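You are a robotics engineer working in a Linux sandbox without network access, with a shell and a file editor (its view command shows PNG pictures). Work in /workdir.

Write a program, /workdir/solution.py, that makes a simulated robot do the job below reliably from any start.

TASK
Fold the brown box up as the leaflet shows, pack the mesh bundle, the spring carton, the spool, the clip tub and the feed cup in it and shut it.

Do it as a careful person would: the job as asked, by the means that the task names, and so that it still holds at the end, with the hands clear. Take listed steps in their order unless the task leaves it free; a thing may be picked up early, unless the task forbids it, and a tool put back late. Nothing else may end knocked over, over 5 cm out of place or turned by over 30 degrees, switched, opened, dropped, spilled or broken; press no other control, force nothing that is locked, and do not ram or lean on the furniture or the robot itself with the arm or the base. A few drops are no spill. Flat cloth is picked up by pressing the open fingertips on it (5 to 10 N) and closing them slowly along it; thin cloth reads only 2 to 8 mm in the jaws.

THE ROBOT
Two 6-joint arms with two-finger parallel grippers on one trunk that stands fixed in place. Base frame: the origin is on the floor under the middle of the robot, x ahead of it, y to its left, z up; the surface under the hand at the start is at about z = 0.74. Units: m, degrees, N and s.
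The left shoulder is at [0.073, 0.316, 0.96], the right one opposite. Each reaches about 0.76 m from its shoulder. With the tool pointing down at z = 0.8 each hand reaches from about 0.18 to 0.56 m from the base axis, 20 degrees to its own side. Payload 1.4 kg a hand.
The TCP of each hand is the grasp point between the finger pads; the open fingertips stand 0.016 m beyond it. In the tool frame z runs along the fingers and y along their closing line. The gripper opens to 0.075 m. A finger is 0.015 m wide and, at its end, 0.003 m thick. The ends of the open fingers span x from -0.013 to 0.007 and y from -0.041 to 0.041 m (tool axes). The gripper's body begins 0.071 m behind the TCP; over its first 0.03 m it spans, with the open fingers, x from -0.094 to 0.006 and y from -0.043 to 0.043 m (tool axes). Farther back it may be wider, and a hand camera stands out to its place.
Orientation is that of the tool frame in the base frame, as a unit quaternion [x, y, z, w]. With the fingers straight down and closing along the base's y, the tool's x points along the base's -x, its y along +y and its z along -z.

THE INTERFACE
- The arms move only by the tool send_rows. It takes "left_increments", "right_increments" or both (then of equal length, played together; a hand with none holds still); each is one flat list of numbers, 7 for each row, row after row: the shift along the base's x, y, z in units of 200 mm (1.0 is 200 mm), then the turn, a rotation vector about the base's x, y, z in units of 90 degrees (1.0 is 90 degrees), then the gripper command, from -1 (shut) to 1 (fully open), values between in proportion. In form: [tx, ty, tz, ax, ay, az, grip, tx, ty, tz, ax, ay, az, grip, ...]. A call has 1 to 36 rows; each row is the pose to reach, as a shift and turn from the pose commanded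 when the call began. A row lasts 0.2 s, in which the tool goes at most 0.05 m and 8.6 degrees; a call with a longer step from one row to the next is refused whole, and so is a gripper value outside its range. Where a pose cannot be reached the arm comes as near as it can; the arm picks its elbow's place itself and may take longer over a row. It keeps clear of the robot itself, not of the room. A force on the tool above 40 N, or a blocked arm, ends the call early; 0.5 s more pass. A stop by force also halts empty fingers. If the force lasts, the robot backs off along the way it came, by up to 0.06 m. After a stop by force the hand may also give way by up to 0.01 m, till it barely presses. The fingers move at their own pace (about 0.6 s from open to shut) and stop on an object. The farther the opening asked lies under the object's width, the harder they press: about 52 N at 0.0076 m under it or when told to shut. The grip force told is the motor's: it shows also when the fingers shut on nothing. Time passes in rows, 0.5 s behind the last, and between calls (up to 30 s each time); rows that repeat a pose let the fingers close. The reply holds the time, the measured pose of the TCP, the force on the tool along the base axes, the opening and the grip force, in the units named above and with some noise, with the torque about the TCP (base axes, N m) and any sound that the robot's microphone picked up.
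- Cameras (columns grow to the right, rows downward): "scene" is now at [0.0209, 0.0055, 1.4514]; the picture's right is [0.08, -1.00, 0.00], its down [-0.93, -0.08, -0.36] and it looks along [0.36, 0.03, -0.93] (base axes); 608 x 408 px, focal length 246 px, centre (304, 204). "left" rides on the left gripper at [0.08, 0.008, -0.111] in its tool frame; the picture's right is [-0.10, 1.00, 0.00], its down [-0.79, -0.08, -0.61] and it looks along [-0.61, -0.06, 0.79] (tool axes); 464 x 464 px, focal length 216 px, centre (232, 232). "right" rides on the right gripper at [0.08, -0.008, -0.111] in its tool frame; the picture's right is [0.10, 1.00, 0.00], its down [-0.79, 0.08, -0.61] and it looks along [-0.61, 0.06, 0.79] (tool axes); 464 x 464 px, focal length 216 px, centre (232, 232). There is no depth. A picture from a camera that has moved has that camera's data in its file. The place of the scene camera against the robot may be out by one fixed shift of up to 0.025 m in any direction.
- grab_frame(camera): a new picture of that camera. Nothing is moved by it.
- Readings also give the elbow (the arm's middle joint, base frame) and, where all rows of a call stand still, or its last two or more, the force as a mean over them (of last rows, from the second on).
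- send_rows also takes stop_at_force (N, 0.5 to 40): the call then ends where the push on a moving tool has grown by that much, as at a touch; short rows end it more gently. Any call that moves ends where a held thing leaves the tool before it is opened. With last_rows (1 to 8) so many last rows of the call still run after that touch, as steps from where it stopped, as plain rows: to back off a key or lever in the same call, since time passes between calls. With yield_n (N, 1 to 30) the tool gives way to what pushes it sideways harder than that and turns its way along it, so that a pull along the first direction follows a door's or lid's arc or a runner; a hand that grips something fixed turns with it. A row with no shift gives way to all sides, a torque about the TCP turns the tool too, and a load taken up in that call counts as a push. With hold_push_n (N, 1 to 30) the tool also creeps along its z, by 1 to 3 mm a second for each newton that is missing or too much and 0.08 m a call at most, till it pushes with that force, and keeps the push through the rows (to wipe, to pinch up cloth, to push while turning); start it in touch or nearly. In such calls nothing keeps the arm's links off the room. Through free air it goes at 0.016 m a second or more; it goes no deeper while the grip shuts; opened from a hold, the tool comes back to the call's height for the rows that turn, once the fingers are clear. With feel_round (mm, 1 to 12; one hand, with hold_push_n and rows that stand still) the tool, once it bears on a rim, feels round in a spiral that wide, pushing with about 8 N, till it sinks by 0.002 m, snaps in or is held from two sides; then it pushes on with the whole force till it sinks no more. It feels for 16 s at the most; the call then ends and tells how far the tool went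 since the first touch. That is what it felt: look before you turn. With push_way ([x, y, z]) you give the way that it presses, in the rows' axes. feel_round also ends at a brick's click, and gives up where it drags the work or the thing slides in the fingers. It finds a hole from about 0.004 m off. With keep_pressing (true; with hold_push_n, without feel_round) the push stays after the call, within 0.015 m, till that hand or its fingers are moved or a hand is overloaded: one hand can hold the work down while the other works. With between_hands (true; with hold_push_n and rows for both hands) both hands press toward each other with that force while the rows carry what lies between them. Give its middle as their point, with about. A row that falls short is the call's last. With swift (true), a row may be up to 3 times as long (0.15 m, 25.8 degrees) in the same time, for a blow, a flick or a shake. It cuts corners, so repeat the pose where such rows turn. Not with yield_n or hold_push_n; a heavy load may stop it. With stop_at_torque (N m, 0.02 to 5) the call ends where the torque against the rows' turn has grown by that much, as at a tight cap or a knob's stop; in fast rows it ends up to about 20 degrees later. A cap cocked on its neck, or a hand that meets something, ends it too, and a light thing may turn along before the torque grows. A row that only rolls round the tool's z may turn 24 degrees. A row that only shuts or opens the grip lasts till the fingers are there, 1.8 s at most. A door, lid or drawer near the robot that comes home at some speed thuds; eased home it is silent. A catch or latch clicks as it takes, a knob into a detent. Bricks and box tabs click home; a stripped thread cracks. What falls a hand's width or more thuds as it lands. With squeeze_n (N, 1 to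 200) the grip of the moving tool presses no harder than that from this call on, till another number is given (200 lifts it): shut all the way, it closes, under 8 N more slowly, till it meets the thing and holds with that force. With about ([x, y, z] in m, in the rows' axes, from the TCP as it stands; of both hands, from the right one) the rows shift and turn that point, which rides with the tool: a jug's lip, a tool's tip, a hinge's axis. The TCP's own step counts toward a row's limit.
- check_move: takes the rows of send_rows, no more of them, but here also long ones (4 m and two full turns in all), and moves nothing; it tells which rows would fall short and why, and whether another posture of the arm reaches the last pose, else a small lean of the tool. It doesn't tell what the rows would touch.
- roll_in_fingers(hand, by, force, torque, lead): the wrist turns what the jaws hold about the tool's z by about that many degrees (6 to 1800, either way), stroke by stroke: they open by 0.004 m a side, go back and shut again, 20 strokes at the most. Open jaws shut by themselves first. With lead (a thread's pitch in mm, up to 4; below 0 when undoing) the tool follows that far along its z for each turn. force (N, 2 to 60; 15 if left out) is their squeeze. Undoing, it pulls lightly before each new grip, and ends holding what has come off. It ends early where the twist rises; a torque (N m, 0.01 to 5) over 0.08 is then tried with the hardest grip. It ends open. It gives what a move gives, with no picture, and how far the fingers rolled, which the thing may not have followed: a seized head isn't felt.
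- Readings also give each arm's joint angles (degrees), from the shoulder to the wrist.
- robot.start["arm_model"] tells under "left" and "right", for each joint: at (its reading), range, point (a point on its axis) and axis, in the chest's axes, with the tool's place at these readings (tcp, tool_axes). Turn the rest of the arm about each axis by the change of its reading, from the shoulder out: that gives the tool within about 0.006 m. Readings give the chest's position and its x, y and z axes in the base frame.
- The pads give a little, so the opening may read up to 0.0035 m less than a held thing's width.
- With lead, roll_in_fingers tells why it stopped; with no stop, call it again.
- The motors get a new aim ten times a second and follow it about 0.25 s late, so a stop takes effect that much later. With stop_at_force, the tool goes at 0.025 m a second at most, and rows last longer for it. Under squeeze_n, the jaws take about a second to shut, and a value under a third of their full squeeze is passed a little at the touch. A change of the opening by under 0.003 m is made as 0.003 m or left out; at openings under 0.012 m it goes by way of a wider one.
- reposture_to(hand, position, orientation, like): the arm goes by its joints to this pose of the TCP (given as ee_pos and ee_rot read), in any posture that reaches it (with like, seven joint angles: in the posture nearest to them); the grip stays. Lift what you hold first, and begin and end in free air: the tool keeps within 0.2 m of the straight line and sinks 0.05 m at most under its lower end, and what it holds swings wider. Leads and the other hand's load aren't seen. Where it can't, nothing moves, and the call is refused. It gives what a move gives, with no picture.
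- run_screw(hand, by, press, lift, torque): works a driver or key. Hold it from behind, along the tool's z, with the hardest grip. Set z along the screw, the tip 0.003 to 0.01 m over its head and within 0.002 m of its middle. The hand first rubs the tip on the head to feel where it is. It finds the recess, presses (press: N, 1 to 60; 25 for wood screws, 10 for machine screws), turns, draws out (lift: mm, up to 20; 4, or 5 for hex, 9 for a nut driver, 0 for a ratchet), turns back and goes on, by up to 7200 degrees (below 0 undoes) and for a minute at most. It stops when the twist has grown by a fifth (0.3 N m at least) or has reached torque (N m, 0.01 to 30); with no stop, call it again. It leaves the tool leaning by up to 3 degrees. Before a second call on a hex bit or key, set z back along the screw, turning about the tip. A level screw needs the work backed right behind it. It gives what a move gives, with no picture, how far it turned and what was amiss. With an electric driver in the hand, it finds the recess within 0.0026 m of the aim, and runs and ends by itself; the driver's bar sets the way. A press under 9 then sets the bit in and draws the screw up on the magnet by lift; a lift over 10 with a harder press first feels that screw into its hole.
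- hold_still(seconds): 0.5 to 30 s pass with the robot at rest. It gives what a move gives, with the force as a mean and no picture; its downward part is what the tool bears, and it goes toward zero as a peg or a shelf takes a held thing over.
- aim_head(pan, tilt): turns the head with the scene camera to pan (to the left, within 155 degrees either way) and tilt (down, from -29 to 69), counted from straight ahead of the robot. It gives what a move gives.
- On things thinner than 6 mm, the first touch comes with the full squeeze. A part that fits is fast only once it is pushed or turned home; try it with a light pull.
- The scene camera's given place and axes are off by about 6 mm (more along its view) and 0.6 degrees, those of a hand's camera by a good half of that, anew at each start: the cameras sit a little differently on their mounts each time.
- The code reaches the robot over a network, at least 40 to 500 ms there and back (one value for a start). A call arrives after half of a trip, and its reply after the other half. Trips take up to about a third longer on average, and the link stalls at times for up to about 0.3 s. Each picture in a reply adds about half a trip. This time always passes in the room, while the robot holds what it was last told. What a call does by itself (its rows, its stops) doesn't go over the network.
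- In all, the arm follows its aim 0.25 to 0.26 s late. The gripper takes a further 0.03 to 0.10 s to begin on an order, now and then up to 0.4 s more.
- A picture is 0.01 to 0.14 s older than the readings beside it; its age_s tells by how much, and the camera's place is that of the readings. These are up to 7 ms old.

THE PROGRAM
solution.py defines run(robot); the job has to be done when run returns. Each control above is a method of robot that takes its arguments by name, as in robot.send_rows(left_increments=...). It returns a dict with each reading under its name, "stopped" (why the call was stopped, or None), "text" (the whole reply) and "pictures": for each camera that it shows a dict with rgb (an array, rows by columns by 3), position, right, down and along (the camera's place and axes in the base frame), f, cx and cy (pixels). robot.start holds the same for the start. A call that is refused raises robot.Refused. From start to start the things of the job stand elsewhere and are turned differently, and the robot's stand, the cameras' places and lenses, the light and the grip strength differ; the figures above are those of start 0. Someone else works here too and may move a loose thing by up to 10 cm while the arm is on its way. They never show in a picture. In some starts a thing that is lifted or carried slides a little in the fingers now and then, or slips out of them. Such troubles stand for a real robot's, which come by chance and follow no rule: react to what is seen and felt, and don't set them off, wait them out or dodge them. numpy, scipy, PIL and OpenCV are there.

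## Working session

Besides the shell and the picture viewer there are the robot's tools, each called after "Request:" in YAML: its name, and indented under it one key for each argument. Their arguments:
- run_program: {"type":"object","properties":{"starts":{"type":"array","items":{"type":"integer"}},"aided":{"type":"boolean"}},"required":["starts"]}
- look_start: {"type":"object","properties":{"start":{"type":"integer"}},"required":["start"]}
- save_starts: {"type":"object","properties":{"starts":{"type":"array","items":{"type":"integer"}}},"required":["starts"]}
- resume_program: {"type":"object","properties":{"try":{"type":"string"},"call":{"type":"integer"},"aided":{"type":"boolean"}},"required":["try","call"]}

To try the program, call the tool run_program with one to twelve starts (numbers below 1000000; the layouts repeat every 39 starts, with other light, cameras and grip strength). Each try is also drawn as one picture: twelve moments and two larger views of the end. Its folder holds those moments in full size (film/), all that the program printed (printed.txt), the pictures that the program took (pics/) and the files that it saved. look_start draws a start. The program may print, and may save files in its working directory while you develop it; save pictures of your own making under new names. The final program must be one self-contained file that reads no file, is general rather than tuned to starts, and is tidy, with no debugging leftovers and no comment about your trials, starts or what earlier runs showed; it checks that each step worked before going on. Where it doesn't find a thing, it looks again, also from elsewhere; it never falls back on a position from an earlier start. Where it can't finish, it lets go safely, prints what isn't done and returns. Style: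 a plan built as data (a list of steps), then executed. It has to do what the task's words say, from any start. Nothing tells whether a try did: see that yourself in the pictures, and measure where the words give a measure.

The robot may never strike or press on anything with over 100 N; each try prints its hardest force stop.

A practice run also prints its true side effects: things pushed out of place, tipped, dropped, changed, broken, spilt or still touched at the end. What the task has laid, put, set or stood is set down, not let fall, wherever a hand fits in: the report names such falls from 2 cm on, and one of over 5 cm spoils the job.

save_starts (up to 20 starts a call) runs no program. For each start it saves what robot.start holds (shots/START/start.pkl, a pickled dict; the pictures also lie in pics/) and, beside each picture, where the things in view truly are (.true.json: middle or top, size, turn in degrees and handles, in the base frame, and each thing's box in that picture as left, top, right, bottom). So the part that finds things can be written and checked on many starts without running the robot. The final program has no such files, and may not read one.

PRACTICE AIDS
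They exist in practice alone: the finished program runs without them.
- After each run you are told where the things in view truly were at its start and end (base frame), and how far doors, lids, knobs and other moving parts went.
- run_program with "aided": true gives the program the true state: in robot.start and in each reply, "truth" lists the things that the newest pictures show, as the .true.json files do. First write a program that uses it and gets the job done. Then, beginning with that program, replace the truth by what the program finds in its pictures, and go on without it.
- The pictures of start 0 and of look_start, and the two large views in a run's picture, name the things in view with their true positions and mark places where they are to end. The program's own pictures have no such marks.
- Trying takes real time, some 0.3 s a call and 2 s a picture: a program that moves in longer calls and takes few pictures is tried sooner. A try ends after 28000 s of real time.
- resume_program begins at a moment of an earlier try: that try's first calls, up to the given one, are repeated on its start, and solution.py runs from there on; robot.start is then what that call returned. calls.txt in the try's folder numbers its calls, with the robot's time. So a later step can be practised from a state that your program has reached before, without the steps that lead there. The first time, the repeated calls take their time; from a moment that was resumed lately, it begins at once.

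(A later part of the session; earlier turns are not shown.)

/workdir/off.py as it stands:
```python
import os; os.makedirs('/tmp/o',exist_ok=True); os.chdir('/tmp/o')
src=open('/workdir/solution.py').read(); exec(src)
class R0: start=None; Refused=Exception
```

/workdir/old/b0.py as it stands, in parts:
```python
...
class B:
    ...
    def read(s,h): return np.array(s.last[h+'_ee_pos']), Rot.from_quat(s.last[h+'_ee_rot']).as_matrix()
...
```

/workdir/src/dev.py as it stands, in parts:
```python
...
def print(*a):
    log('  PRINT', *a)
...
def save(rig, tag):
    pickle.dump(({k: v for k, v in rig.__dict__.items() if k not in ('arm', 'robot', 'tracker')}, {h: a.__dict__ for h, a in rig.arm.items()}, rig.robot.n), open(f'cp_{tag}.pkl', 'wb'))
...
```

```bash
cd /workdir; cat src/30_moves.py; cat src/10_rig.py
```

```text
# ---------------------------------------------------------------- common moves

HOME = {h: pose([0.235, 0.365 * SIDE[h], 1.07], rot(Y, -25) @ DOWN) for h in HANDS}


def tool_at(tip, R):
    return pose(tip - R @ TIP, R)


def wrench_at(T, point, force):
    return np.r_[force, np.cross(point - apply(T, TIP), force)]


def hand_for(rig, y):
    """The hand on the side of the box's lid (y > 0) or of its front."""
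    return 'left' if y * rig.box()[1, 1] > 0 else 'right'


def headroom(rig):
    """A height at which the fingertips pass over the box."""
    return max(0.085, 0.04 + max(corners[:, 2].max() for corners in panel_corners(rig.state[FOLDS])))


def park(rig, *hands):
    for h in hands:
        if np.linalg.norm(twist_to(rig.goal[h], HOME[h])) > 0.001:
            rig.travel(h, HOME[h], headroom(rig) if h == hand_for(rig, 1) else 0.1)


def withdraw(rig, h, far=0.08):
    """Take the load off a hand and draw it back along its fingers."""
    T = rig.goal[h]
    rig.go(h, T, shifted(T, 0.006 * Z), shifted(T, 0.01 * Z - far * T[:3, 2]), loose=True)


def leaning(rig, y, lean):
    """The hand leaning toward the box's lid (y > 0) or front, with its camera toward the robot."""
    across = rig.box()[:3, 0]
    return rot(across, -lean * np.sign(y)) @ axes(-Z, -np.sign(across[0]) * across)


def bear_down(rig, h, T, opening, force):
    park(rig, OTHER[h])
    rig.travel(h, shifted(T, 0.012 * Z), 0.09, opening)
    rig.go(h, T, T, push=[np.zeros(3), -force * Z], step=0.006)


def pin_lid(rig):
    """Hold the flat lid down with the shut fingers."""
    bear_down(rig, hand_for(rig, 1), tool_at(apply(rig.box(), [0, 0.22, 0]), leaning(rig, 1, 35)), 0.0, 20)


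def hold_base(rig, y, lean, force):
    """Hold the base down with the open fingers, leaning away from the other hand."""
    box = rig.box()
    R = box[:3, :3] @ rot(X, -lean * np.sign(y)) @ axes(-Z, np.sign(y) * Y)
    bear_down(rig, hand_for(rig, y), tool_at(apply(box, [0, y, 0]), R), 0.075, force)


def observe(rig, camera, *loose):
    """Bring the estimate of the box up to date; loose is as for fit_box."""
    rig.doubt(BOX, [0.003, 0.003, 0.02])
    rig.doubt([HINGE[name] for name in HINGE if rig.angle(name) > 3 and name not in rig.fixed], 0.03)
    rig.doubt([HINGE[name] for name, _, _ in loose], 0.5)
    shot = rig.look(camera)
    if fit_box(rig, shot, loose):
        return
    rig.doubt(BOX, [0.05, 0.05, 0.3])
    wide = shot if camera == 'scene' else rig.look('scene')
    before, rig.state[BOX] = rig.state[BOX].copy(), match_box(rig, wide, 0.13, np.arange(-40, 41, 2))
    found = fit_box(rig, wide, loose)
    if not found:
        rig.state[BOX] = before
    if not (camera != 'scene' and fit_box(rig, shot, loose) or found):
        raise Failed('the box is not to be made out')


# ---------------------------------------------------------------- looking round

def find_blank(rig):
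    """Move the arms out of view, and find the blank and the table's edge."""
    rig.follow({h: [HOME[h]] for h in HANDS}, step=0.04)
    rig.take(rig.robot.aim_head(pan=0, tilt=62))
    shot = rig.look('scene')
    rig.state[BOX] = 0.42, 0.05, 0
    rig.state[BOX] = match_box(rig, shot, 0.3, np.r_[-60:61:3, 120:241:3])
    if not fit_box(rig, shot):
        raise Failed('the blank is not to be made out')
    find_table(rig, shot)


def calibrate(rig, h):
    """Look at the blank from several sides, to learn where this hand truly is."""
    s, fitted = SIDE[h], 0
    rig.look(h)
    middle = np.r_[np.clip(rig.state[BOX][0], 0.35, 0.46), rig.state[BOX][1], TABLE]
    for shift, yaw, lean in (((-0.04, 0.06, 0.15), 45, (0, -10)), ((-0.03, 0.02, 0.08), 90, (-20, 0)), ((-0.05, -0.04, 0.08), 10, (-25, 0)),
                             ((0, 0, 0.08), 50, (10, -25)), ((-0.05, 0.05, 0.07), 110, (0, 0))):
        T = pose(middle + np.multiply(shift, [1, s, 1]), turn(np.radians([lean[0] * s, lean[1], 0])) @ rot(Z, -s * yaw) @ DOWN)
        while rig.arm[h].room([T]) < 3 and T[0, 3] > 0.25:
            T = shifted(T, 0.01 * unit((rig.arm[h].points[0] - T[:3, 3]) * [1, 1, 0]))
        rig.travel(h, T, 0.07)
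        shot = rig.look(h)
        fitted += fitted > 0 and fit_box(rig, shot) or fit_box(rig, shot, (), match_box(rig, shot, 0.12, np.arange(-12, 13, 1.5)))
    park(rig, h)
    if fitted < 4:
        observe(rig, 'scene')
        raise Failed('the %s hand does not see the blank well' % h)


def facing(rig):
    """1 when the lid lies to the robot's left, else -1."""
    return 1 if np.cos(rig.state[BOX][2]) > 0 else -1


def named(rig, name):
    """The panel that 'near' or 'far' in its name stands for."""
    near, far = HANDS[::facing(rig)]
    return name.replace('near', near).replace('far', far)


def work_place(rig):
    """Where both hands can best work on the blank: near the robot and short of the leaflet. A far side or wing that
    is the next to be folded needs room for a finger beyond it, a near one needs the table under its crease."""
    toward, kind = facing(rig), 'lid wing' if rig.angle('front wall') > 80 else 'side'
    rim, inset = np.vstack(panel_corners(rig.state[FOLDS])), 0.078
    if rig.angle(named(rig, 'far ' + kind)) < 45:
        rim = np.vstack([rim, [toward * 0.148, 0, 0] if kind == 'side' else [toward * 0.135, 0.215, 0]])
    elif rig.angle(named(rig, 'near ' + kind)) < 45:
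        inset = 0.103
    across = 0.25 * rig.middle - 0.11 * toward
    x, y = toward * rim[:, 0], toward * rim[:, 1] + across
    foot, skew, right, left = rig.leaflet
    room = foot + skew * y - x - 0.005 + np.maximum(0, np.maximum(right - y, y - left) - 0.03)
    return np.array([min(max(0.39, rig.edge + inset), room.min()), across, np.pi * (toward < 0)])


def packing_place(rig):
    return np.array([min(max(0.33, rig.edge + 0.078), work_place(rig)[0]), 0.3 * rig.middle, work_place(rig)[2]])


def way_to(rig, place):
    """The box's places on a slide to this one; it turns about the middle of the blank."""
    start, middle = rig.state[BOX], np.array([0, 0.075, 0])
    ends = apply(flat_pose(start), middle), apply(flat_pose(place), middle)
    yaws = start[2] + np.linspace(0, 1, 8) * ((place[2] - start[2] + np.pi) % (2 * np.pi) - np.pi)
    return np.array([np.r_[(point - turn(yaw * Z) @ middle)[:2], yaw] for point, yaw in zip(np.linspace(*ends, 8), yaws)])


def is_at(rig, place, within):
    way = way_to(rig, place)
    return np.linalg.norm((way[-1] - way[0]) * [1, 1, 0.15 * (rig.angle('back wall') < 10)]) < within


def drag_box(rig, place):
    """Slide the box under the shut fingers of one hand, or of both where it has to turn.
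    The hand with the longer way presses the harder."""
    def path(h, y, lean, yaw):
        boxes = [flat_pose(p) for p in way_to(rig, place)]
        tip = apply(boxes[4], [0, y, 0])
        hold = inv(boxes[4]) @ tool_at(tip, rot(np.cross(tip - rig.arm[h].points[0], Z), lean) @ rot(Z, yaw) @ DOWN)
        return [box @ hold for box in boxes]

    def ease(h, *hold):
        mine = path(h, *hold)
        gaps = [500 * rig.gap(h, [mine[k]], path(other, *its)[k]) for other, its in holds.items() for k in (0, -1)]
        return min([12, rig.arm[h].room(mine), 500 * rig.clearance(h, mine)] + gaps)
    flat, holds = rig.angle('back wall') < 10, {}
    if flat and abs(way_to(rig, place)[-1, 2] - rig.state[BOX][2]) > 0.055:
        bare = max(rig.angle(side + ' side') for side in HANDS) < 10
        choices = [[(hand_for(rig, y), y) for y in ys[not bare:]] for ys in ((0.275, 0.24, 0.19), (-0.07, -0.04, -0.01))]
    else:
        place = np.r_[place[:2], rig.state[BOX][2]]
        choices = [[(h, y) for y in (0.02, 0.2) for h in HANDS] if flat else [(hand_for(rig, -1), -0.01)]]
    for spots in choices:
        h, *hold = max([(*spot, lean, yaw) for spot in spots for lean in (10, 0, 22, 35) for yaw in (0, 40, -40, 80, -80)],
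                       key=lambda choice: ease(*choice))
        holds[h] = hold
    park(rig, *[h for h in HANDS if h not in holds or len(holds) > 1])
    for h in holds:
        rig.travel(h, shifted(path(h, *holds[h])[0], 0.06 * Z), 0.1, 0.075)
        if h == next(iter(holds)):
            observe(rig, h)
    paths = {h: path(h, *holds[h]) for h in holds}
    length = {h: 0.01 + np.linalg.norm(apply(paths[h][-1], TIP) - apply(paths[h][0], TIP)) for h in holds}
    force = {h: np.clip(23 * length[h] / sum(length.values()), 5, 15) for h in holds}
    rig.follow({h: [shifted(paths[h][0], 0.012 * Z)] for h in holds}, dict.fromkeys(holds, 0.0), rest=2)
    rig.follow({h: paths[h][:1] * 2 for h in holds}, pushes={h: [np.zeros(3), -force[h] * Z] for h in holds}, step=0.006)
    friction = {h: 0.25 * force[h] for h in holds}

    def left_to(h, k):
        return (apply(paths[h][k], TIP) - apply(rig.tool(h), TIP)) * [1, 1, 0]
    for k in (1, 2, 3, 4, 5, 6, 7, 7, 7):
        ways = {h: left_to(h, k) / max(0.004, np.linalg.norm(left_to(h, k))) for h in holds}
        if max(np.linalg.norm(left_to(h, k)) for h in holds) > 0.003:
            pushes = {h: friction[h] * ways[h] - force[h] * Z for h in holds}
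            rig.follow({h: [rig.goal[h], paths[h][k]] for h in holds}, pushes=pushes, step=0.012)
            friction = {h: np.clip(friction[h] + 150 * left_to(h, k) @ ways[h], 1, 0.55 * force[h]) for h in holds}
    whole = way_to(rig, place)[-1] - rig.state[BOX]
    rig.state[BOX] += whole - np.mean([left_to(h, 7) for h in holds], 0)
    rig.doubt(BOX, 0.005 + 0.2 * abs(whole))
    rig.follow({h: [rig.tool(h)] for h in holds}, pushes={h: -force[h] * Z for h in holds}, rest=0, step=0.006)
    rig.follow({h: [rig.goal[h], shifted(rig.goal[h], 0.006 * Z), shifted(rig.goal[h], 0.06 * Z)] for h in holds})
    park(rig, *HANDS)
    observe(rig, 'scene')


def slide_box(rig, where):
    """Bring the box to the place that where tells."""
    for within in (0.013, 0.013, 0.018):
        if not is_at(rig, where(rig), within):
            drag_box(rig, where(rig))
    if not is_at(rig, where(rig), 0.028):
        raise Failed('the box does not follow')


# ---------------------------------------------------------------- calibration and motion

OFFSET = {'left': slice(0, 6), 'right': slice(12, 18)}      # joint offsets, radians
MOUNT = {'left': slice(6, 12), 'right': slice(18, 24), 'scene': slice(24, 30)}
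BOX = slice(30, 33)                                         # x, y, yaw
SLACK = np.array([0.125, 0.38])                              # farther from its aim than this, an arm counts as blocked


def wrench(push):
    """Forces, filled up with zero torques where they have none."""
    push = np.asarray(push, float)
    return push if push.shape[-1] == 6 else np.concatenate([push, 0 * push], -1)


def plate_room(T):
    """How far the robot, by its own reckoning, finds the hand's body from its plate; for a pose or an array of poses."""
    body = T[..., :3, :] @ np.array([(x, y, z, 1) for x in (-0.094, 0.006) for y in (-0.06, 0.06) for z in (-0.071, -0.12)]).T
    return body[..., 0, :].min(-1) + np.maximum(0, body[..., 2, :].min(-1) - 0.9) - 0.171


class Rig:
    """The robot, with a running estimate of its own errors and of the box's place."""

    def __init__(self, robot):
        self.robot = robot
        self.arm = {h: Arm(robot.start, h) for h in HANDS}
        self.state = np.zeros(33 + len(HINGE))
        arm = [0.012] * 3 + [0.035] * 3 + [0.003] * 3 + [0.006] * 3
        self.cov = np.diag(np.square(arm + arm + [0.015] * 3 + [0.012] * 3 + [1, 1, 1] + [0.001] * len(HINGE)))
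        self.q, self.play, self.read = {}, {h: np.zeros(6) for h in HANDS}, {}
        self.edge, self.middle, self.leaflet = 0.2, 0.0, np.array([1.0, 0, 0, 0])
        self.white, self.places, self.clicks, self.caution = {}, {}, 0, 0.015
        self.worked, self.fixed = set(), set()
        self.take(robot.start)
        self.aim = dict(self.read)
        self.lead = {h: np.zeros(6) for h in HANDS}
        self.goal = {h: self.tool(h) for h in HANDS}
        self.grip = {h: 0.075 for h in HANDS}
        self.push = {h: np.zeros(6) for h in HANDS}
        self.adrift = set(HANDS)

    def take(self, reply):
        """Note the readings of a reply."""
        self.reply = reply
        self.clicks += sum(line.count('click') for line in reply.get('text', '').split('\n') if line.startswith('heard'))
        for h in HANDS:
            self.read[h] = pose(reply[h + '_ee_pos'], Rotation.from_quat(reply[h + '_ee_rot']).as_matrix())
            q = self.arm[h].ik(self.read[h], np.array(reply[h + '_joint angles'])[JOINTS], 4)[0]
            self.play[h] = np.clip(self.play[h] - (q - self.q.get(h, q)), -PLAY, PLAY)
            self.q[h] = q
        return reply

    def error(self, h, q, state=None):
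        """True joint angles minus read ones, backlash apart."""
        return np.degrees((self.state if state is None else state)[OFFSET[h]]) + self.arm[h].sag(q)

    def tool(self, h, state=None):
        """Where the tool truly is."""
        return self.arm[h].fk(self.q[h] + self.play[h] + self.error(h, self.q[h], state))

    def force(self, h):
        return np.array(self.reply[h + '_ft_force'])

    def width(self, h):
        return self.reply[h + '_grip_width']

    def box(self, state=None):
        return flat_pose((self.state if state is None else state)[BOX])

    def angle(self, name):
        return np.degrees(self.state[HINGE[name]])

    def expect(self, angles):
        for name, angle in angles.items():
            self.state[HINGE[name]] = np.radians(angle)

    def fix(self, angles):
        """Take these folds as known from now on."""
        self.expect(angles)
        self.fixed |= set(angles)
        for index in map(HINGE.get, angles):
            self.cov[index] = self.cov[:, index] = 0
            self.cov[index, index] = 1e-4

    def doubt(self, part, spread):
        """Allow for a change in this part of the estimate."""
        index = np.arange(len(self.state))[part]
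        self.cov[index, index] += np.square(spread)

    def camera(self, shot, state=None):
        """Where a picture was truly taken from."""
        state = self.state if state is None else state
        mount = nudged(np.eye(4), state[MOUNT[shot.name]])
        if shot.name == 'scene':
            return shot.given @ mount
        arm = self.arm[shot.name]
        true = arm.fk(shot.q + shot.play + self.error(shot.name, shot.q, state))
        return true @ inv(arm.fk(shot.q)) @ shot.given @ mount

    def look(self, name):
        return Shot(self, name, self.robot.grab_frame(camera=name)['pictures'][name])

    def send(self, aims, grips, loose=False, stops=0, **options):
        """Play lists of aims (poses as the robot reads them), 36 rows a call. A stop is a failure, unless it is
        only the other hand's or, with loose, the robot's finding that something has left the fingers."""
        aims, grips = {h: list(aims[h]) for h in aims}, {h: list(grips[h]) for h in aims}
        while any(aims.values()):
            self.fill_in(aims, grips)
            rows = {h + '_increments': [float(v) for T, grip in zip(aims[h][:36], grips[h]) for v in np.r_[
                twist_to(self.aim[h], T) / np.repeat([0.2, np.pi / 2], 3), np.clip(grip / 0.0375 - 1, -1, 1)]] for h in aims}
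            reply = self.take(self.robot.send_rows(**rows, **options))
            stopped = reply['stopped'] or next((words for words in ('out of reach', 'leant on something') if words in reply['text']), None)
            self.caution += 0.012 * ('leant on something' in reply['text'])
            row = re.search(r'row (\d+)', stopped or '')
            done = int(row.group(1)) if row else min(36, *map(len, aims.values()))
            for h in aims:
                self.aim[h], self.grip[h] = aims[h][done - 1], grips[h][done - 1]
                aims[h], grips[h] = aims[h][done:], grips[h][done:]
            if stopped:
                stops += 1
                harmless = loose and 'left the tool' in stopped or ' hand)' in stopped and not any(h + ' hand)' in stopped for h in aims)
                for h, back in self.after_stop(stopped, aims, harmless and stops < 8).items():
                    if h in aims:
                        aims[h], grips[h] = back + aims[h], [self.grip[h] + 0.003 * (stops > 1)] * len(back) + grips[h]
                    else:
                        self.send({h: back}, {h: [self.grip[h]] * len(back)}, loose, stops)

    def after_stop(self, stopped, moving, carry_on):
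        """A stop sets the aims to where the hands are. Tells the ways back to the former aims."""
        ways, self.adrift = {}, set(HANDS)
        for h in HANDS:
            if h in moving or h + ' hand)' in stopped or np.linalg.norm(self.force(h)) < 0.5 * np.linalg.norm(self.push[h][:3]):
                ways[h] = [nudged(self.read[h], k / 6 * twist_to(self.read[h], self.aim[h])) for k in range(1, 7)]
                self.aim[h] = self.read[h]
                if not carry_on:
                    self.goal[h], self.lead[h], self.push[h] = self.tool(h), np.zeros(6), np.zeros(6)
        if not carry_on:
            raise Failed(stopped)
        return ways

    def fill_in(self, aims, grips):
        """Put rows between aims that lie farther apart than a row can go."""
        k = 0
        while k < len(next(iter(aims.values()))):
            before = {h: aims[h][k - 1] if k else self.aim[h] for h in aims}
            moves = {h: twist_to(before[h], aims[h][k]) for h in aims}
            if any(np.linalg.norm(m[:3]) > 0.047 or np.linalg.norm(m[3:]) > 0.138 for m in moves.values()):
                for h in aims:
                    aims[h].insert(k, nudged(before[h], moves[h] / 2))
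                    grips[h].insert(k, grips[h][k])
            else:
                k += 1

    def allowed(self, h, q):
        """The aim for these joint angles, kept within what the robot accepts."""
        arm = self.arm[h]
        aim = arm.fk(np.clip(q, arm.low + 1, arm.high - 1))
        return shifted(aim, max(0, -plate_room(aim)) * X)

    def anchor_aim(self, h):
        """After a stop the robot's aim is not known exactly: set it anew. The hand must be in free air."""
        if h in self.adrift:
            try:
                self.take(self.robot.reposture_to(hand=h, position=list(self.aim[h][:3, 3]), like=self.reply[h + '_joint angles'],
                                                  orientation=list(Rotation.from_matrix(self.aim[h][:3, :3]).as_quat())))
                self.adrift.discard(h)
            except self.robot.Refused:
                pass

    def follow(self, paths, grips=None, pushes=None, step=0.03, rest=1, lead=True, **options):
        """Take each hand through its list of true poses; the lists are played together."""
        paths = {h: [self.goal[h]] + list(path) for h, path in paths.items()}
        grips = {h: np.broadcast_to((grips or {}).get(h, self.grip[h]), len(paths[h]) - 1) for h in paths}
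        pushes = {h: np.vstack([self.push[h], np.broadcast_to(wrench((pushes or {}).get(h, np.zeros(3))), (len(paths[h]) - 1, 6))])
                  for h in paths}
        aims, widths = {h: [] for h in paths}, {h: [] for h in paths}
        q = {h: self.arm[h].ik(self.goal[h], self.q[h])[0] for h in paths}
        for k in range(len(next(iter(grips.values())))):
            moves = {h: twist_to(path[k], path[k + 1]) for h, path in paths.items()}
            count = max(max(np.linalg.norm(m[:3]) / step, np.linalg.norm(m[3:]) / min(0.115, 8 * step),
                            np.linalg.norm((pushes[h][k + 1] - pushes[h][k]) * [1, 1, 1, 5, 5, 5]) / 3) for h, m in moves.items())
            for share in np.linspace(0, 1, max(1, int(np.ceil(count))) + 1)[1:]:
                for h in paths:
                    new = self.arm[h].ik(nudged(paths[h][k], share * moves[h]), q[h])[0]
                    if lead:
                        self.lead[h] = np.clip(self.lead[h] + 3 * (new - q[h]) * FRICTION, -FRICTION - PLAY, FRICTION + PLAY)
                    q[h] = new
                    strain = self.arm[h].strain(new, pushes[h][k] + share * (pushes[h][k + 1] - pushes[h][k]))
                    if np.any(strain):
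                        lag = twist_to(self.arm[h].fk(new), self.arm[h].fk(new + strain)).reshape(2, 3)
                        strain /= max(1, *np.linalg.norm(lag, axis=1) / SLACK)
                    aims[h].append(self.allowed(h, new - self.error(h, new) + self.lead[h] + strain))
                    widths[h].append(grips[h][k])
        for h in paths:
            aims[h] += aims[h][-1:] * rest
            widths[h] += widths[h][-1:] * rest
            self.goal[h], self.push[h] = paths[h][-1], pushes[h][-1]
        self.send(aims, widths, **options)

    def go(self, h, *path, grip=None, push=(0, 0, 0), **options):
        self.follow({h: path}, None if grip is None else {h: grip}, {h: push}, **options)

    def gap(self, h, path, other=None):
        """The least distance between this arm on a path and the other arm."""
        mine = self.arm[h].balls(np.array(path)).reshape(-1, 1, 4)
        its = self.arm[OTHER[h]].balls(self.goal[OTHER[h]] if other is None else other)
        return (np.linalg.norm(mine[..., :3] - its[:, :3], axis=-1) - mine[..., 3] - its[:, 3]).min()

    def clearance(self, h, path):
        """The least distance of the hand on a path from the robot's plate and from the leaflet, and of the arm from the walls."""
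        x, y, z, radius = np.moveaxis(self.arm[h].balls(np.array(path)), -1, 0)
        foot, skew, right, left = self.leaflet
        hand = np.arange(x.shape[-1]) <= len(HAND_BALLS)
        plate = np.hypot(np.maximum(0, x - 0.15), np.maximum(0, abs(z - 0.87) - 0.02))
        leaflet = np.linalg.norm(np.maximum(0, [0.87 * (foot + skew * y - x) + 0.5 * (z - TABLE), right - y, y - left]), axis=0)
        wall = HALF_TABLE - abs(y - self.middle) - self.caution
        return min((np.minimum(plate, leaflet) - radius)[..., hand].min(), (wall - radius).min(), plate_room(np.array(path)).min() - 0.008)

    def ease(self, h, path):
        """How much room a path leaves to joint limits and obstacles: 10 is ample, below 0 too little."""
        return min(10, self.arm[h].room(path), 500 * self.gap(h, path), 3 + 500 * self.clearance(h, path))

    def travel(self, h, T, height=0.1, grip=None, step=0.04):
        """Go up to this height over the table, across, round the other arm if need be, and down to T."""
        def raised(T):
            return shifted(T, max(0, TABLE + height - T[2, 3]) * Z)

        def sweep(A, B):
            first, last = arm.posture(A)[0], arm.posture(B)[0]
            return [raised(arm.fk(q)) for q in np.linspace(first, last, 2 + int(abs(last - first).max() / 5.5))[1:-1]] + [B]

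        arm, start, end, ways = self.arm[h], raised(self.goal[h]), raised(T), []
        if h in self.adrift:
            self.go(h, start, rest=0)
            self.anchor_aim(h)
        for aside in (0, 0.06, 0.12, 0.2):
            stops = [start] + [shifted(A, aside * unit([-0.4, SIDE[h], 0])) for A in (start, end) if aside] + [end]
            way = [start] + [P for A, B in zip(stops, stops[1:]) for P in sweep(A, B)]
            ways.append((min(0.02, self.gap(h, way), 0.015 + self.clearance(h, way)), -aside, way))
        self.go(h, *max(ways, key=lambda w: w[:2])[2], T, grip=grip, step=step, loose=True)

    def force_along(self, h, path, grips, points, most=14, gain=0.9):
        """Take a point of the tool along a path, pushing harder wherever it falls behind."""
        force = self.push[h][:3]
        for T, grip, point in zip(path, np.broadcast_to(grips, len(path)), np.broadcast_to(points, (len(path), 3))):
            push = np.r_[force, np.cross(T[:3, :3] @ (point - TIP), force)]
            self.go(h, T, grip=grip, push=push, step=0.012, rest=0, loose=True)
            J = self.arm[h].jacobian(self.q[h], point)[:3]
            miss = apply(T, point) - apply(self.tool(h), point)
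            force = force + gain * np.linalg.solve(J / STIFFNESS @ J.T, miss)
            force *= min(1, most / np.linalg.norm(force))

    def settle(self, h, within=0.001, rounds=3):
        """Work off what friction has left of the way to the goal."""
        arm, weight = self.arm[h], np.repeat([1, 0.05], 3)
        for _ in range(rounds):
            miss = weight * twist_to(self.tool(h), self.goal[h])
            if np.linalg.norm(miss[:3]) < within:
                break
            J = weight[:, None] * np.radians(arm.jacobian(self.q[h]))
            need = np.linalg.solve(J.T @ J + 3e-7 * np.eye(6), J.T @ miss)
            aim = arm.ik(self.aim[h], self.q[h])[0]
            ahead = aim - self.q[h]
            slack = np.where(ahead * need < 0, -ahead + np.sign(need) * 0.6 * FRICTION, 0) * (abs(need) > 0.12)
            aim = aim + need / max(1, abs(need).max() / 1.2) + slack
            true = arm.ik(self.goal[h], self.q[h])[0]
            self.lead[h] = aim - true + self.error(h, true)
            self.send({h: [self.allowed(h, aim)] * 2}, {h: [self.grip[h]] * 2})
```

```bash
cd /workdir; ./v.py 135_start53 3 1.0 70 76 78 84 86 95; ls runs/135_start53/pics | head -40; sed -n 68,86p runs/135_start53/calls.txt | cut -c1-250
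```

```text
000_left.json
000_left.png
000_right.json
000_right.png
000_scene.json
000_scene.png
003_scene.json
003_scene.png
004_left.json
004_left.png
009_left.json
009_left.png
011_left.json
011_left.png
014_left.json
014_left.png
017_left.json
017_left.png
019_left.json
019_left.png
022_right.json
022_right.png
027_right.json
027_right.png
029_right.json
029_right.png
032_right.json
032_right.png
035_right.json
035_right.png
037_right.json
037_right.png
040_scene.json
040_scene.png
041_scene.json
041_scene.png
042_scene.json
042_scene.png
044_left.json
044_left.png
68 146.9 s send_rows
69 152.6 s send_rows
70 152.9 s grab_frame
71 155.4 s send_rows
72 156.6 s send_rows
73 160.9 s send_rows
74 163.9 s send_rows
75 169.6 s send_rows
76 170.0 s grab_frame
77 175.2 s send_rows
78 175.6 s grab_frame
79 178.0 s send_rows
80 179.3 s send_rows
81 183.3 s send_rows
82 186.4 s send_rows
83 191.3 s send_rows
84 191.7 s grab_frame
85 194.4 s send_rows
86 194.8 s grab_frameTraceback (most recent call last):
  File "/workdir/./v.py", line 22, in <module>
    ims=[draw(f'{run}/ob_{int(n):04d}.pkl',sc) for n in sys.argv[4:]]
         ~~~~^^^^^^^^^^^^^^^^^^^^^^^^^^^^^^^^^
  File "/workdir/./v.py", line 10, in draw
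    rig,sh,pic,loose,truth,ok=redo(f); t=rig.tracker; _,ang=true_state(truth)
                              ~~~~^^^
  File "/workdir/./v.py", line 7, in redo
    d,arms,name,pic,loose,start,truth=pickle.load(open(f,'rb')); rig=revive(d,arms); rig.__dict__.setdefault('reply',{h+'_grip_width':rig.grip[h] for h in HANDS}); sh=Shot(rig,name,pic)
                                                  ~~~~^^^^^^^^
FileNotFoundError: [Errno 2] No such file or directory: '/workdir/runs/135_start53/ob_0070.pkl'
```

```bash
cd /workdir; python3 - <<'E'
from PIL import Image
import glob
d='runs/135_start53/pics/'
ims=[Image.open(d+n) for n in ('070_left.png','078_left.png','095_left.png','106_left.png')]
W=Image.new('RGB',(464*2*2//1,464*2*1),0)
W=Image.new('RGB',(1392,928))
for i,im in enumerate(ims):
    W.paste(im.resize((464,464)),((i%2)*464,(i//2)*464))
s=Image.open(d+'076_scene.png').crop((120,20,300,200)).resize((464,464),Image.LANCZOS); W.paste(s,(928,0))
s=Image.open(d+'084_scene.png').crop((120,20,300,200)).resize((464,464),Image.LANCZOS); W.paste(s,(928,464))
W.save('/workdir/m.png')
E
grep -n "spool" runs/135_start53/log.txt | head -20; cat src/00_head.py
```

```text
37:  33 s spool q1.13 [780 278] e[-1 -6]
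73:#6 get the spool out of the way @67 t143
76:  70 l spool q1.25 [782 278] e[ 1 -6]
82:  76 s spool q1.22 [704 278] e[ 3 -6]
84:  78 l spool q1.26 [703 283] e[ 2 -1]
90:  84 s spool q0.50 [658 291] e[17  2] tilt 90
92:  86 l spool q0.60 [661 281] e[20 -8] tilt 90
95:  89 r spool q0.00 [-320 -774] e[ -961 -1063] tilt 90
98:  92 l spool q0.68 [680 276] e[ 39 -13] tilt 90
101:  95 l spool q0.77 [681 306] e[40 17] tilt 90
106:  100 s spool q0.45 [626 285] e[18  3] tilt 90
108:  102 l spool q0.81 [653 278] e[45 -4] tilt 90
111:  106 l spool q0.69 [627 279] e[19 -3] tilt 90
113:  108 l spool q0.75 [644 274] e[36 -8] tilt 90
126:  121 l spool q0.68 [488 462] e[51 -3] tilt 90
902:#29 pack the spool @856 t1886
905:  859 l spool q0.48 [447 471] e[12 -2] tilt 90
907:  861 s spool q0.53 [455 480] e[20  7] tilt 90
909:  863 l spool q0.78 [460 474] e[25  1] tilt 90
912:  866 l spool q0.78 [448 474] e[13  1] tilt 90
"""Fold the mailer box as the leaflet shows, pack five things in it and shut it.

PLAN, at the end of the file, lists the steps. One running estimate holds the errors of the arms and cameras, the
box's place and the angle of every fold; each picture of the box's edges improves it. The joints are soft, so
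forces are set by aiming beyond what is touched. Every step checks its outcome and is tried again if need be.
"""
import contextlib
import re

import cv2
import numpy as np
from scipy.spatial.transform import Rotation

TABLE = 0.74
HALF_TABLE = 0.6        # from the table's middle to the wall at either end
MM = 0.001
X, Y, Z = np.eye(3)
HANDS = ('left', 'right')
SIDE = {'left': 1, 'right': -1}
OTHER = {'left': 'right', 'right': 'left'}


class Failed(Exception):
    """An attempt at a step went wrong."""


# ---------------------------------------------------------------- geometry

def unit(v):
    v = np.asarray(v, float)
    return v / np.linalg.norm(v)


def turn(vec):
    return cv2.Rodrigues(np.asarray(vec, float))[0]


def rot(axis, degrees):
    return turn(unit(axis) * np.radians(degrees))


def rotvec(R):
    return Rotation.from_matrix(R).as_rotvec()


def pose(p=(0, 0, 0), R=np.eye(3)):
    T = np.eye(4)
    T[:3, :3], T[:3, 3] = R, p
    return T


def inv(T):
    return pose(-T[:3, :3].T @ T[:3, 3], T[:3, :3].T)


def apply(T, points):
    return np.asarray(points, float) @ T[:3, :3].T + T[:3, 3]


def axes(z, x):
    """The rotation with this z axis and its x axis as near to x as can be."""
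    z = unit(z)
    x = unit(np.asarray(x, float) - z * (z @ x))
    return np.column_stack([x, np.cross(z, x), z])


def about(point, axis, degrees):
    R = rot(axis, degrees)
    return pose(np.asarray(point) - R @ point, R)


def nudged(T, twist):
    """T shifted by twist[:3] and turned about its own origin by twist[3:]."""
    return pose(T[:3, 3] + twist[:3], turn(twist[3:]) @ T[:3, :3])


def shifted(T, shift):
    return pose(T[:3, 3] + shift, T[:3, :3])


def twist_to(A, B):
    return np.r_[B[:3, 3] - A[:3, 3], rotvec(B[:3, :3] @ A[:3, :3].T)]


def cross(a, b):
    return np.stack([a[..., 1] * b[..., 2] - a[..., 2] * b[..., 1],
                     a[..., 2] * b[..., 0] - a[..., 0] * b[..., 2],
                     a[..., 0] * b[..., 1] - a[..., 1] * b[..., 0]], -1)


def polar(degrees):
    return np.array([np.cos(np.radians(degrees)), np.sin(np.radians(degrees))])


def bearing(v):
    return np.degrees(np.arctan2(v[1], v[0]))


def slopes(function, at):
    here = function(at)
    return np.array([(function(at + 1e-5 * e) - here) / 1e-5 for e in np.eye(len(at))]).T


DOWN = axes(-Z, -X)


# ---------------------------------------------------------------- the arms

JOINTS = [0, 1, 3, 4, 5, 6]
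FRICTION = np.array([0.24, 0.65, 0.55, 0.38, 0.42, 0.35])   # degrees that a joint trails its aim
PLAY = np.array([0.18, 0.05, 0.04, 0.05, 0.07, 0.04])       # degrees of backlash, each way
STIFFNESS = np.array([80, 80, 80, 10, 10, 10])              # N m a radian
TIP = np.array([0.002, 0, 0.0155])                          # the end of the shut fingers, tool frame
SAG = np.array([0.0, 0.07, 0.05, 0.55, 0.35, 0.0])          # degrees for each N m of weight
HAND_BALLS = MM * np.array([                                # the hand as balls: x, y, z, radius
    (0, 30, 0, 16), (0, -30, 0, 16), (-14, 36, -28, 24), (-14, -36, -28, 24), (-35, 38, -58, 30), (-35, -38, -58, 30),
    (-72, 25, -78, 34), (-72, -25, -78, 34), (-18, 25, -84, 34), (-18, -25, -84, 34), (-44, 0, -125, 40),
    (-44, 0, -166, 42), (25, 0, -135, 22), (82, 0, -118, 34)])


class Arm:
    """Kinematics of one arm; angles in degrees."""

    def __init__(self, start, hand):
        model = start['arm_model'][hand]
        chest = pose(start['chest position'], np.array(start['chest axes']).T)
        self.side, self.zero = SIDE[hand], np.array(model['at'])[JOINTS]
        self.low, self.high = np.array(model['range'])[JOINTS].T
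        self.low[2] = 15        # the elbow never goes through the straight
        self.points = apply(chest, np.array(model['point'])[JOINTS])
        self.axes = np.array([chest[:3, :3] @ unit(model['axis'][j]) for j in JOINTS])
        tool = Rotation.from_matrix(np.array(model['tool_axes']).T).as_matrix()
        self.tool = chest @ pose(model['tcp'], tool)

    def chain(self, q):
        """The tool's pose, and a point on and the direction of each joint's axis."""
        R, t = np.eye(3), np.zeros(3)
        points, dirs = np.empty((6, 3)), np.empty((6, 3))
        for j, angle in enumerate(np.radians(q - self.zero)):
            points[j], dirs[j] = R @ self.points[j] + t, R @ self.axes[j]
            Q = turn(dirs[j] * angle)
            R, t = Q @ R, Q @ (t - points[j]) + points[j]
        return pose(t, R) @ self.tool, points, dirs

    def fk(self, q):
        return self.chain(q)[0]

    def jacobian(self, q, point=(0, 0, 0)):
        T, points, dirs = self.chain(q)
        return np.vstack([cross(dirs, apply(T, point) - points).T, dirs.T])

    def strain(self, q, wrench):
        """How far the aim must lie beyond q for the fingertips to put this force and torque on things."""
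        return np.degrees(self.jacobian(q, TIP).T @ wrench / STIFFNESS) if np.any(wrench) else 0

    def ik(self, goal, q, rounds=30):
        """Joint angles near q for this pose, and how far they miss it (m)."""
        weight = np.array([1, 1, 1, 0.15, 0.15, 0.15])
        for _ in range(rounds):
            T, points, dirs = self.chain(q)
            miss = weight * np.r_[goal[:3, 3] - T[:3, 3], cv2.Rodrigues(goal[:3, :3] @ T[:3, :3].T)[0].ravel()]
            if miss @ miss < 1e-9:
                break
            J = weight[:, None] * np.vstack([cross(dirs, T[:3, 3] - points).T, dirs.T])
            step = np.degrees(np.linalg.solve(J.T @ J + (2e-5 + 0.15 * np.linalg.norm(miss)) * np.eye(6), J.T @ miss))
            q = np.clip(q + step * min(1, 25 / (abs(step).max() + 1e-9)), self.low, self.high)
        return q, np.linalg.norm(miss)

    def posture(self, T):
        """Joint angles for a pose or an array of poses, and the degrees left to the nearest joint limit
        or to a straight elbow (below 0: out of reach)."""
        x, z = T[..., :3, 0], T[..., :3, 2]
        wrist = T[..., :3, 3] - 0.044 * x - 0.1662 * z - self.points[0]
        swing = np.arctan2(wrist[..., 1], wrist[..., 0])
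        ahead = np.stack([np.cos(swing), np.sin(swing), 0 * swing], -1)
        pitch = np.arctan2(-z[..., 2], (z * ahead).sum(-1))
        yaw = np.arcsin(np.clip(cross(ahead, z)[..., 2], -1, 1))
        under = -np.sin(pitch)[..., None] * ahead - np.cos(pitch)[..., None] * Z
        roll = np.arctan2((cross(under, x) * z).sum(-1), (under * x).sum(-1))
        out = np.hypot(wrist[..., 0], wrist[..., 1]) - 0.02 - 0.0741 * np.cos(pitch)
        up = wrist[..., 2] - 0.0409 + 0.0741 * np.sin(pitch)
        upper, fore, span = 0.264, 0.2523, np.hypot(out, up)
        bend = np.arccos(np.clip((span ** 2 - upper ** 2 - fore ** 2) / (2 * upper * fore), -1, 1))
        shoulder = np.arctan2(out, up) - np.arctan2(fore * np.sin(bend), upper + fore * np.cos(bend))
        elbow = bend + np.radians(13.8)
        q = np.degrees(np.stack([-self.side * swing, shoulder, elbow, pitch - shoulder - elbow + np.pi / 2,
                                 np.pi / 2 + self.side * yaw, -self.side * roll], -1))
        room = np.minimum(q - self.low, self.high - q).min(-1)
        return q, np.minimum(room, np.degrees(bend) - 15 - 1000 * np.maximum(0, span - upper - fore))

    def room(self, path):
        """The least room to the joint limits along a path."""
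        return self.posture(np.array(path))[1].min(-1)

    def balls(self, T):
        """The hand and the arm as balls (x, y, z, radius) for a pose or an array of poses."""
        q = np.radians(self.posture(T)[0])
        ahead = np.stack([np.cos(q[..., 0]), -self.side * np.sin(q[..., 0]), 0 * q[..., 0]], -1)
        shoulder = self.points[0] + 0.02 * ahead + 0.0409 * Z
        elbow = shoulder + 0.264 * (np.sin(q[..., 1:2]) * ahead + np.cos(q[..., 1:2]) * Z)
        pitch = q[..., 1:4].sum(-1, keepdims=True) - np.pi / 2
        hand = np.swapaxes(T[..., :3, :3] @ HAND_BALLS[:, :3].T + T[..., :3, 3:], -1, -2)
        knuckle = hand[..., 11, :] - 0.0741 * (np.cos(pitch) * ahead - np.sin(pitch) * Z)
        motor = hand[..., 11, :] + 0.065 * (np.sin(pitch) * ahead + np.cos(pitch) * Z)
        links = np.stack([motor] + [a + t * (b - a) for a, b in ((shoulder, elbow), (elbow, knuckle)) for t in np.linspace(0.2, 1, 5)], -2)
        radii = np.r_[HAND_BALLS[:, 3], 0.043, [0.05] * 4, 0.07, 0.06, [0.045] * 4]
        middles = np.concatenate([hand, links], -2)
        return np.concatenate([middles, np.broadcast_to(radii[:, None], middles.shape[:-1] + (1,))], -1)

    def sag(self, q):
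        """How far the joints give under the arm's weight."""
        T, points, dirs = self.chain(q)
        places = np.array([(points[1] + points[2]) / 2, (points[2] + points[3]) / 2, (points[3] + points[4]) / 2,
                           points[5], apply(T, [-0.028, 0, -0.1])])
        masses = np.array([1.2, 1.0, 0.45, 0.4, 0.78])
        borne = np.arange(1, 6)[None] >= np.arange(6)[:, None]
        levers = cross(places[None] - points[:, None], -9.81 * Z) * (borne * masses)[..., None]
        return SAG * (levers.sum(1) * dirs).sum(1)Traceback (most recent call last):
  File "<stdin>", line 4, in <module>
    fp = builtins.open(filename, "rb")
FileNotFoundError: [Errno 2] No such file or directory: 'runs/135_start53/pics/070_left.png'
```

View /workdir/m.png

```text
The path /workdir/m.png does not exist. Please provide a valid path.
```

```bash
cd /workdir; ls runs/135_start53/pics | grep png | tr '\n' ' ' | cut -c1-900
```

```text
000_left.png 000_right.png 000_scene.png 003_scene.png 004_left.png 009_left.png 011_left.png 014_left.png 017_left.png 019_left.png 022_right.png 027_right.png 029_right.png 032_right.png 035_right.png 037_right.png 040_scene.png 041_scene.png 042_scene.png 044_left.png 062_left.png 065_scene.png 067_right.png 083_right.png 087_left.png 095_scene.png 097_left.png 105_scene.png 107_left.png 110_right.png 114_left.png 118_left.png 124_scene.png 126_left.png 128_scene.png 130_left.png 132_left.png 147_left.png 149_scene.png 151_right.png 164_right.png 168_right.png 185_scene.png 187_left.png 201_scene.png 203_left.png 218_left.png 234_left.png 236_left.png 253_left.png 269_left.png 284_left.png 295_left.png 306_left.png 318_left.png 320_left.png 332_left.png 347_left.png 358_left.png 367_left.png 375_left.png 391_left.png 393_left.png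 410_left.png 416_left.png 434_left.png 438_left.png 449
```

```bash
cd /workdir; python3 - <<'E'
from PIL import Image
d='runs/135_start53/pics/'
ims=[Image.open(d+n) for n in ('087_left.png','097_left.png','118_left.png','130_left.png')]
W=Image.new('RGB',(1392,928))
for i,im in enumerate(ims):
    W.paste(im.resize((464,464)),((i%2)*464,(i//2)*464))
s=Image.open(d+'095_scene.png').crop((150,40,290,180)).resize((464,464),Image.LANCZOS); W.paste(s,(928,0))
s=Image.open(d+'105_scene.png').crop((150,40,290,180)).resize((464,464),Image.LANCZOS); W.paste(s,(928,464))
W.save('/workdir/m.png')
E
```

```text
(no output)
```

View /workdir/m.png

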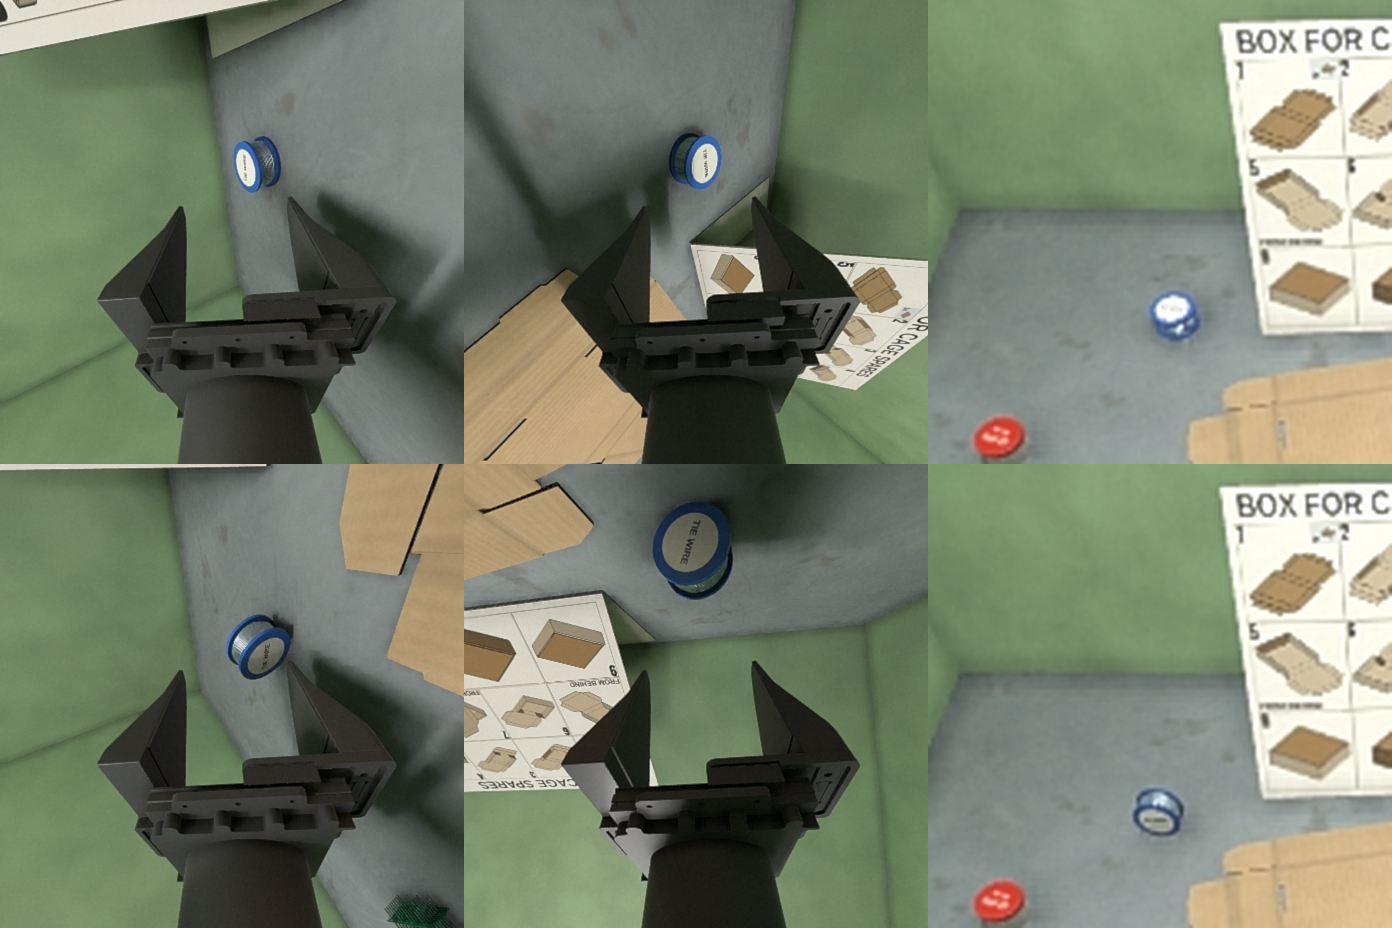

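```bash
cd /workdir; grep -l "tilt" runs/1[0-3]*/log.txt | tr '\n' ' '; echo; for f in runs/1[1-3]*/log.txt; do python3 - "$f" <<'E'
import sys,re
L=open(sys.argv[1]).read().split('\n')
step=None
for i,l in enumerate(L):
    if l.startswith('#'): step=l
    if step and 'out of the way' in step:
        m=re.match(r'\s*(\d+) ([lr]) \[\s*(\S+)\s+(\S+)\s+(\S+?)\s*\] g\s+0\.\d\s+(\d+)\s+(-?\d+)',l)
        if m and float(m[5])<32:
            prev=[x for x in L[max(0,i-4):i] if ' q' in x]
            nxt=[x for x in L[i:i+5] if ' q' in x]
            print(sys.argv[1].split('/')[1],'z',m[5],'lean',m[7],prev[-1].strip() if prev else '', '->', nxt[0].strip() if nxt else '')
E
done
```

```text
runs/104_start0/log.txt runs/114_start4/log.txt runs/123_start21/log.txt runs/134_start107/log.txt runs/135_start53/log.txt 
```

```bash
cd /workdir; cat mk.sh fin.sh; ls; sed -n 1,200p dev.py 2>/dev/null | head -150
```

```text
#!/bin/bash
cd /workdir; cat src/[0-9]*.py src/dev.py $1 > solution.py; python3 -m py_compile solution.py
#!/bin/bash
# final build: no dev parts
cd /workdir; cat src/[0-9]*.py | grep -v -e 'rig.tracker, rig.quality' -e 'self.last = panel' > solution.py; python3 -m py_compile solution.py
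__pycache__
e.py
edlib.py
ev.py
exp_shut.py
fin.sh
g.sh
l.sh
lay.py
log.txt
m.png
m.py
mk.sh
off.py
old
pics
rk.py
runs
s.sh
seq.py
shots
solution.py
src
start0
t1.py
th.py
v.py
```

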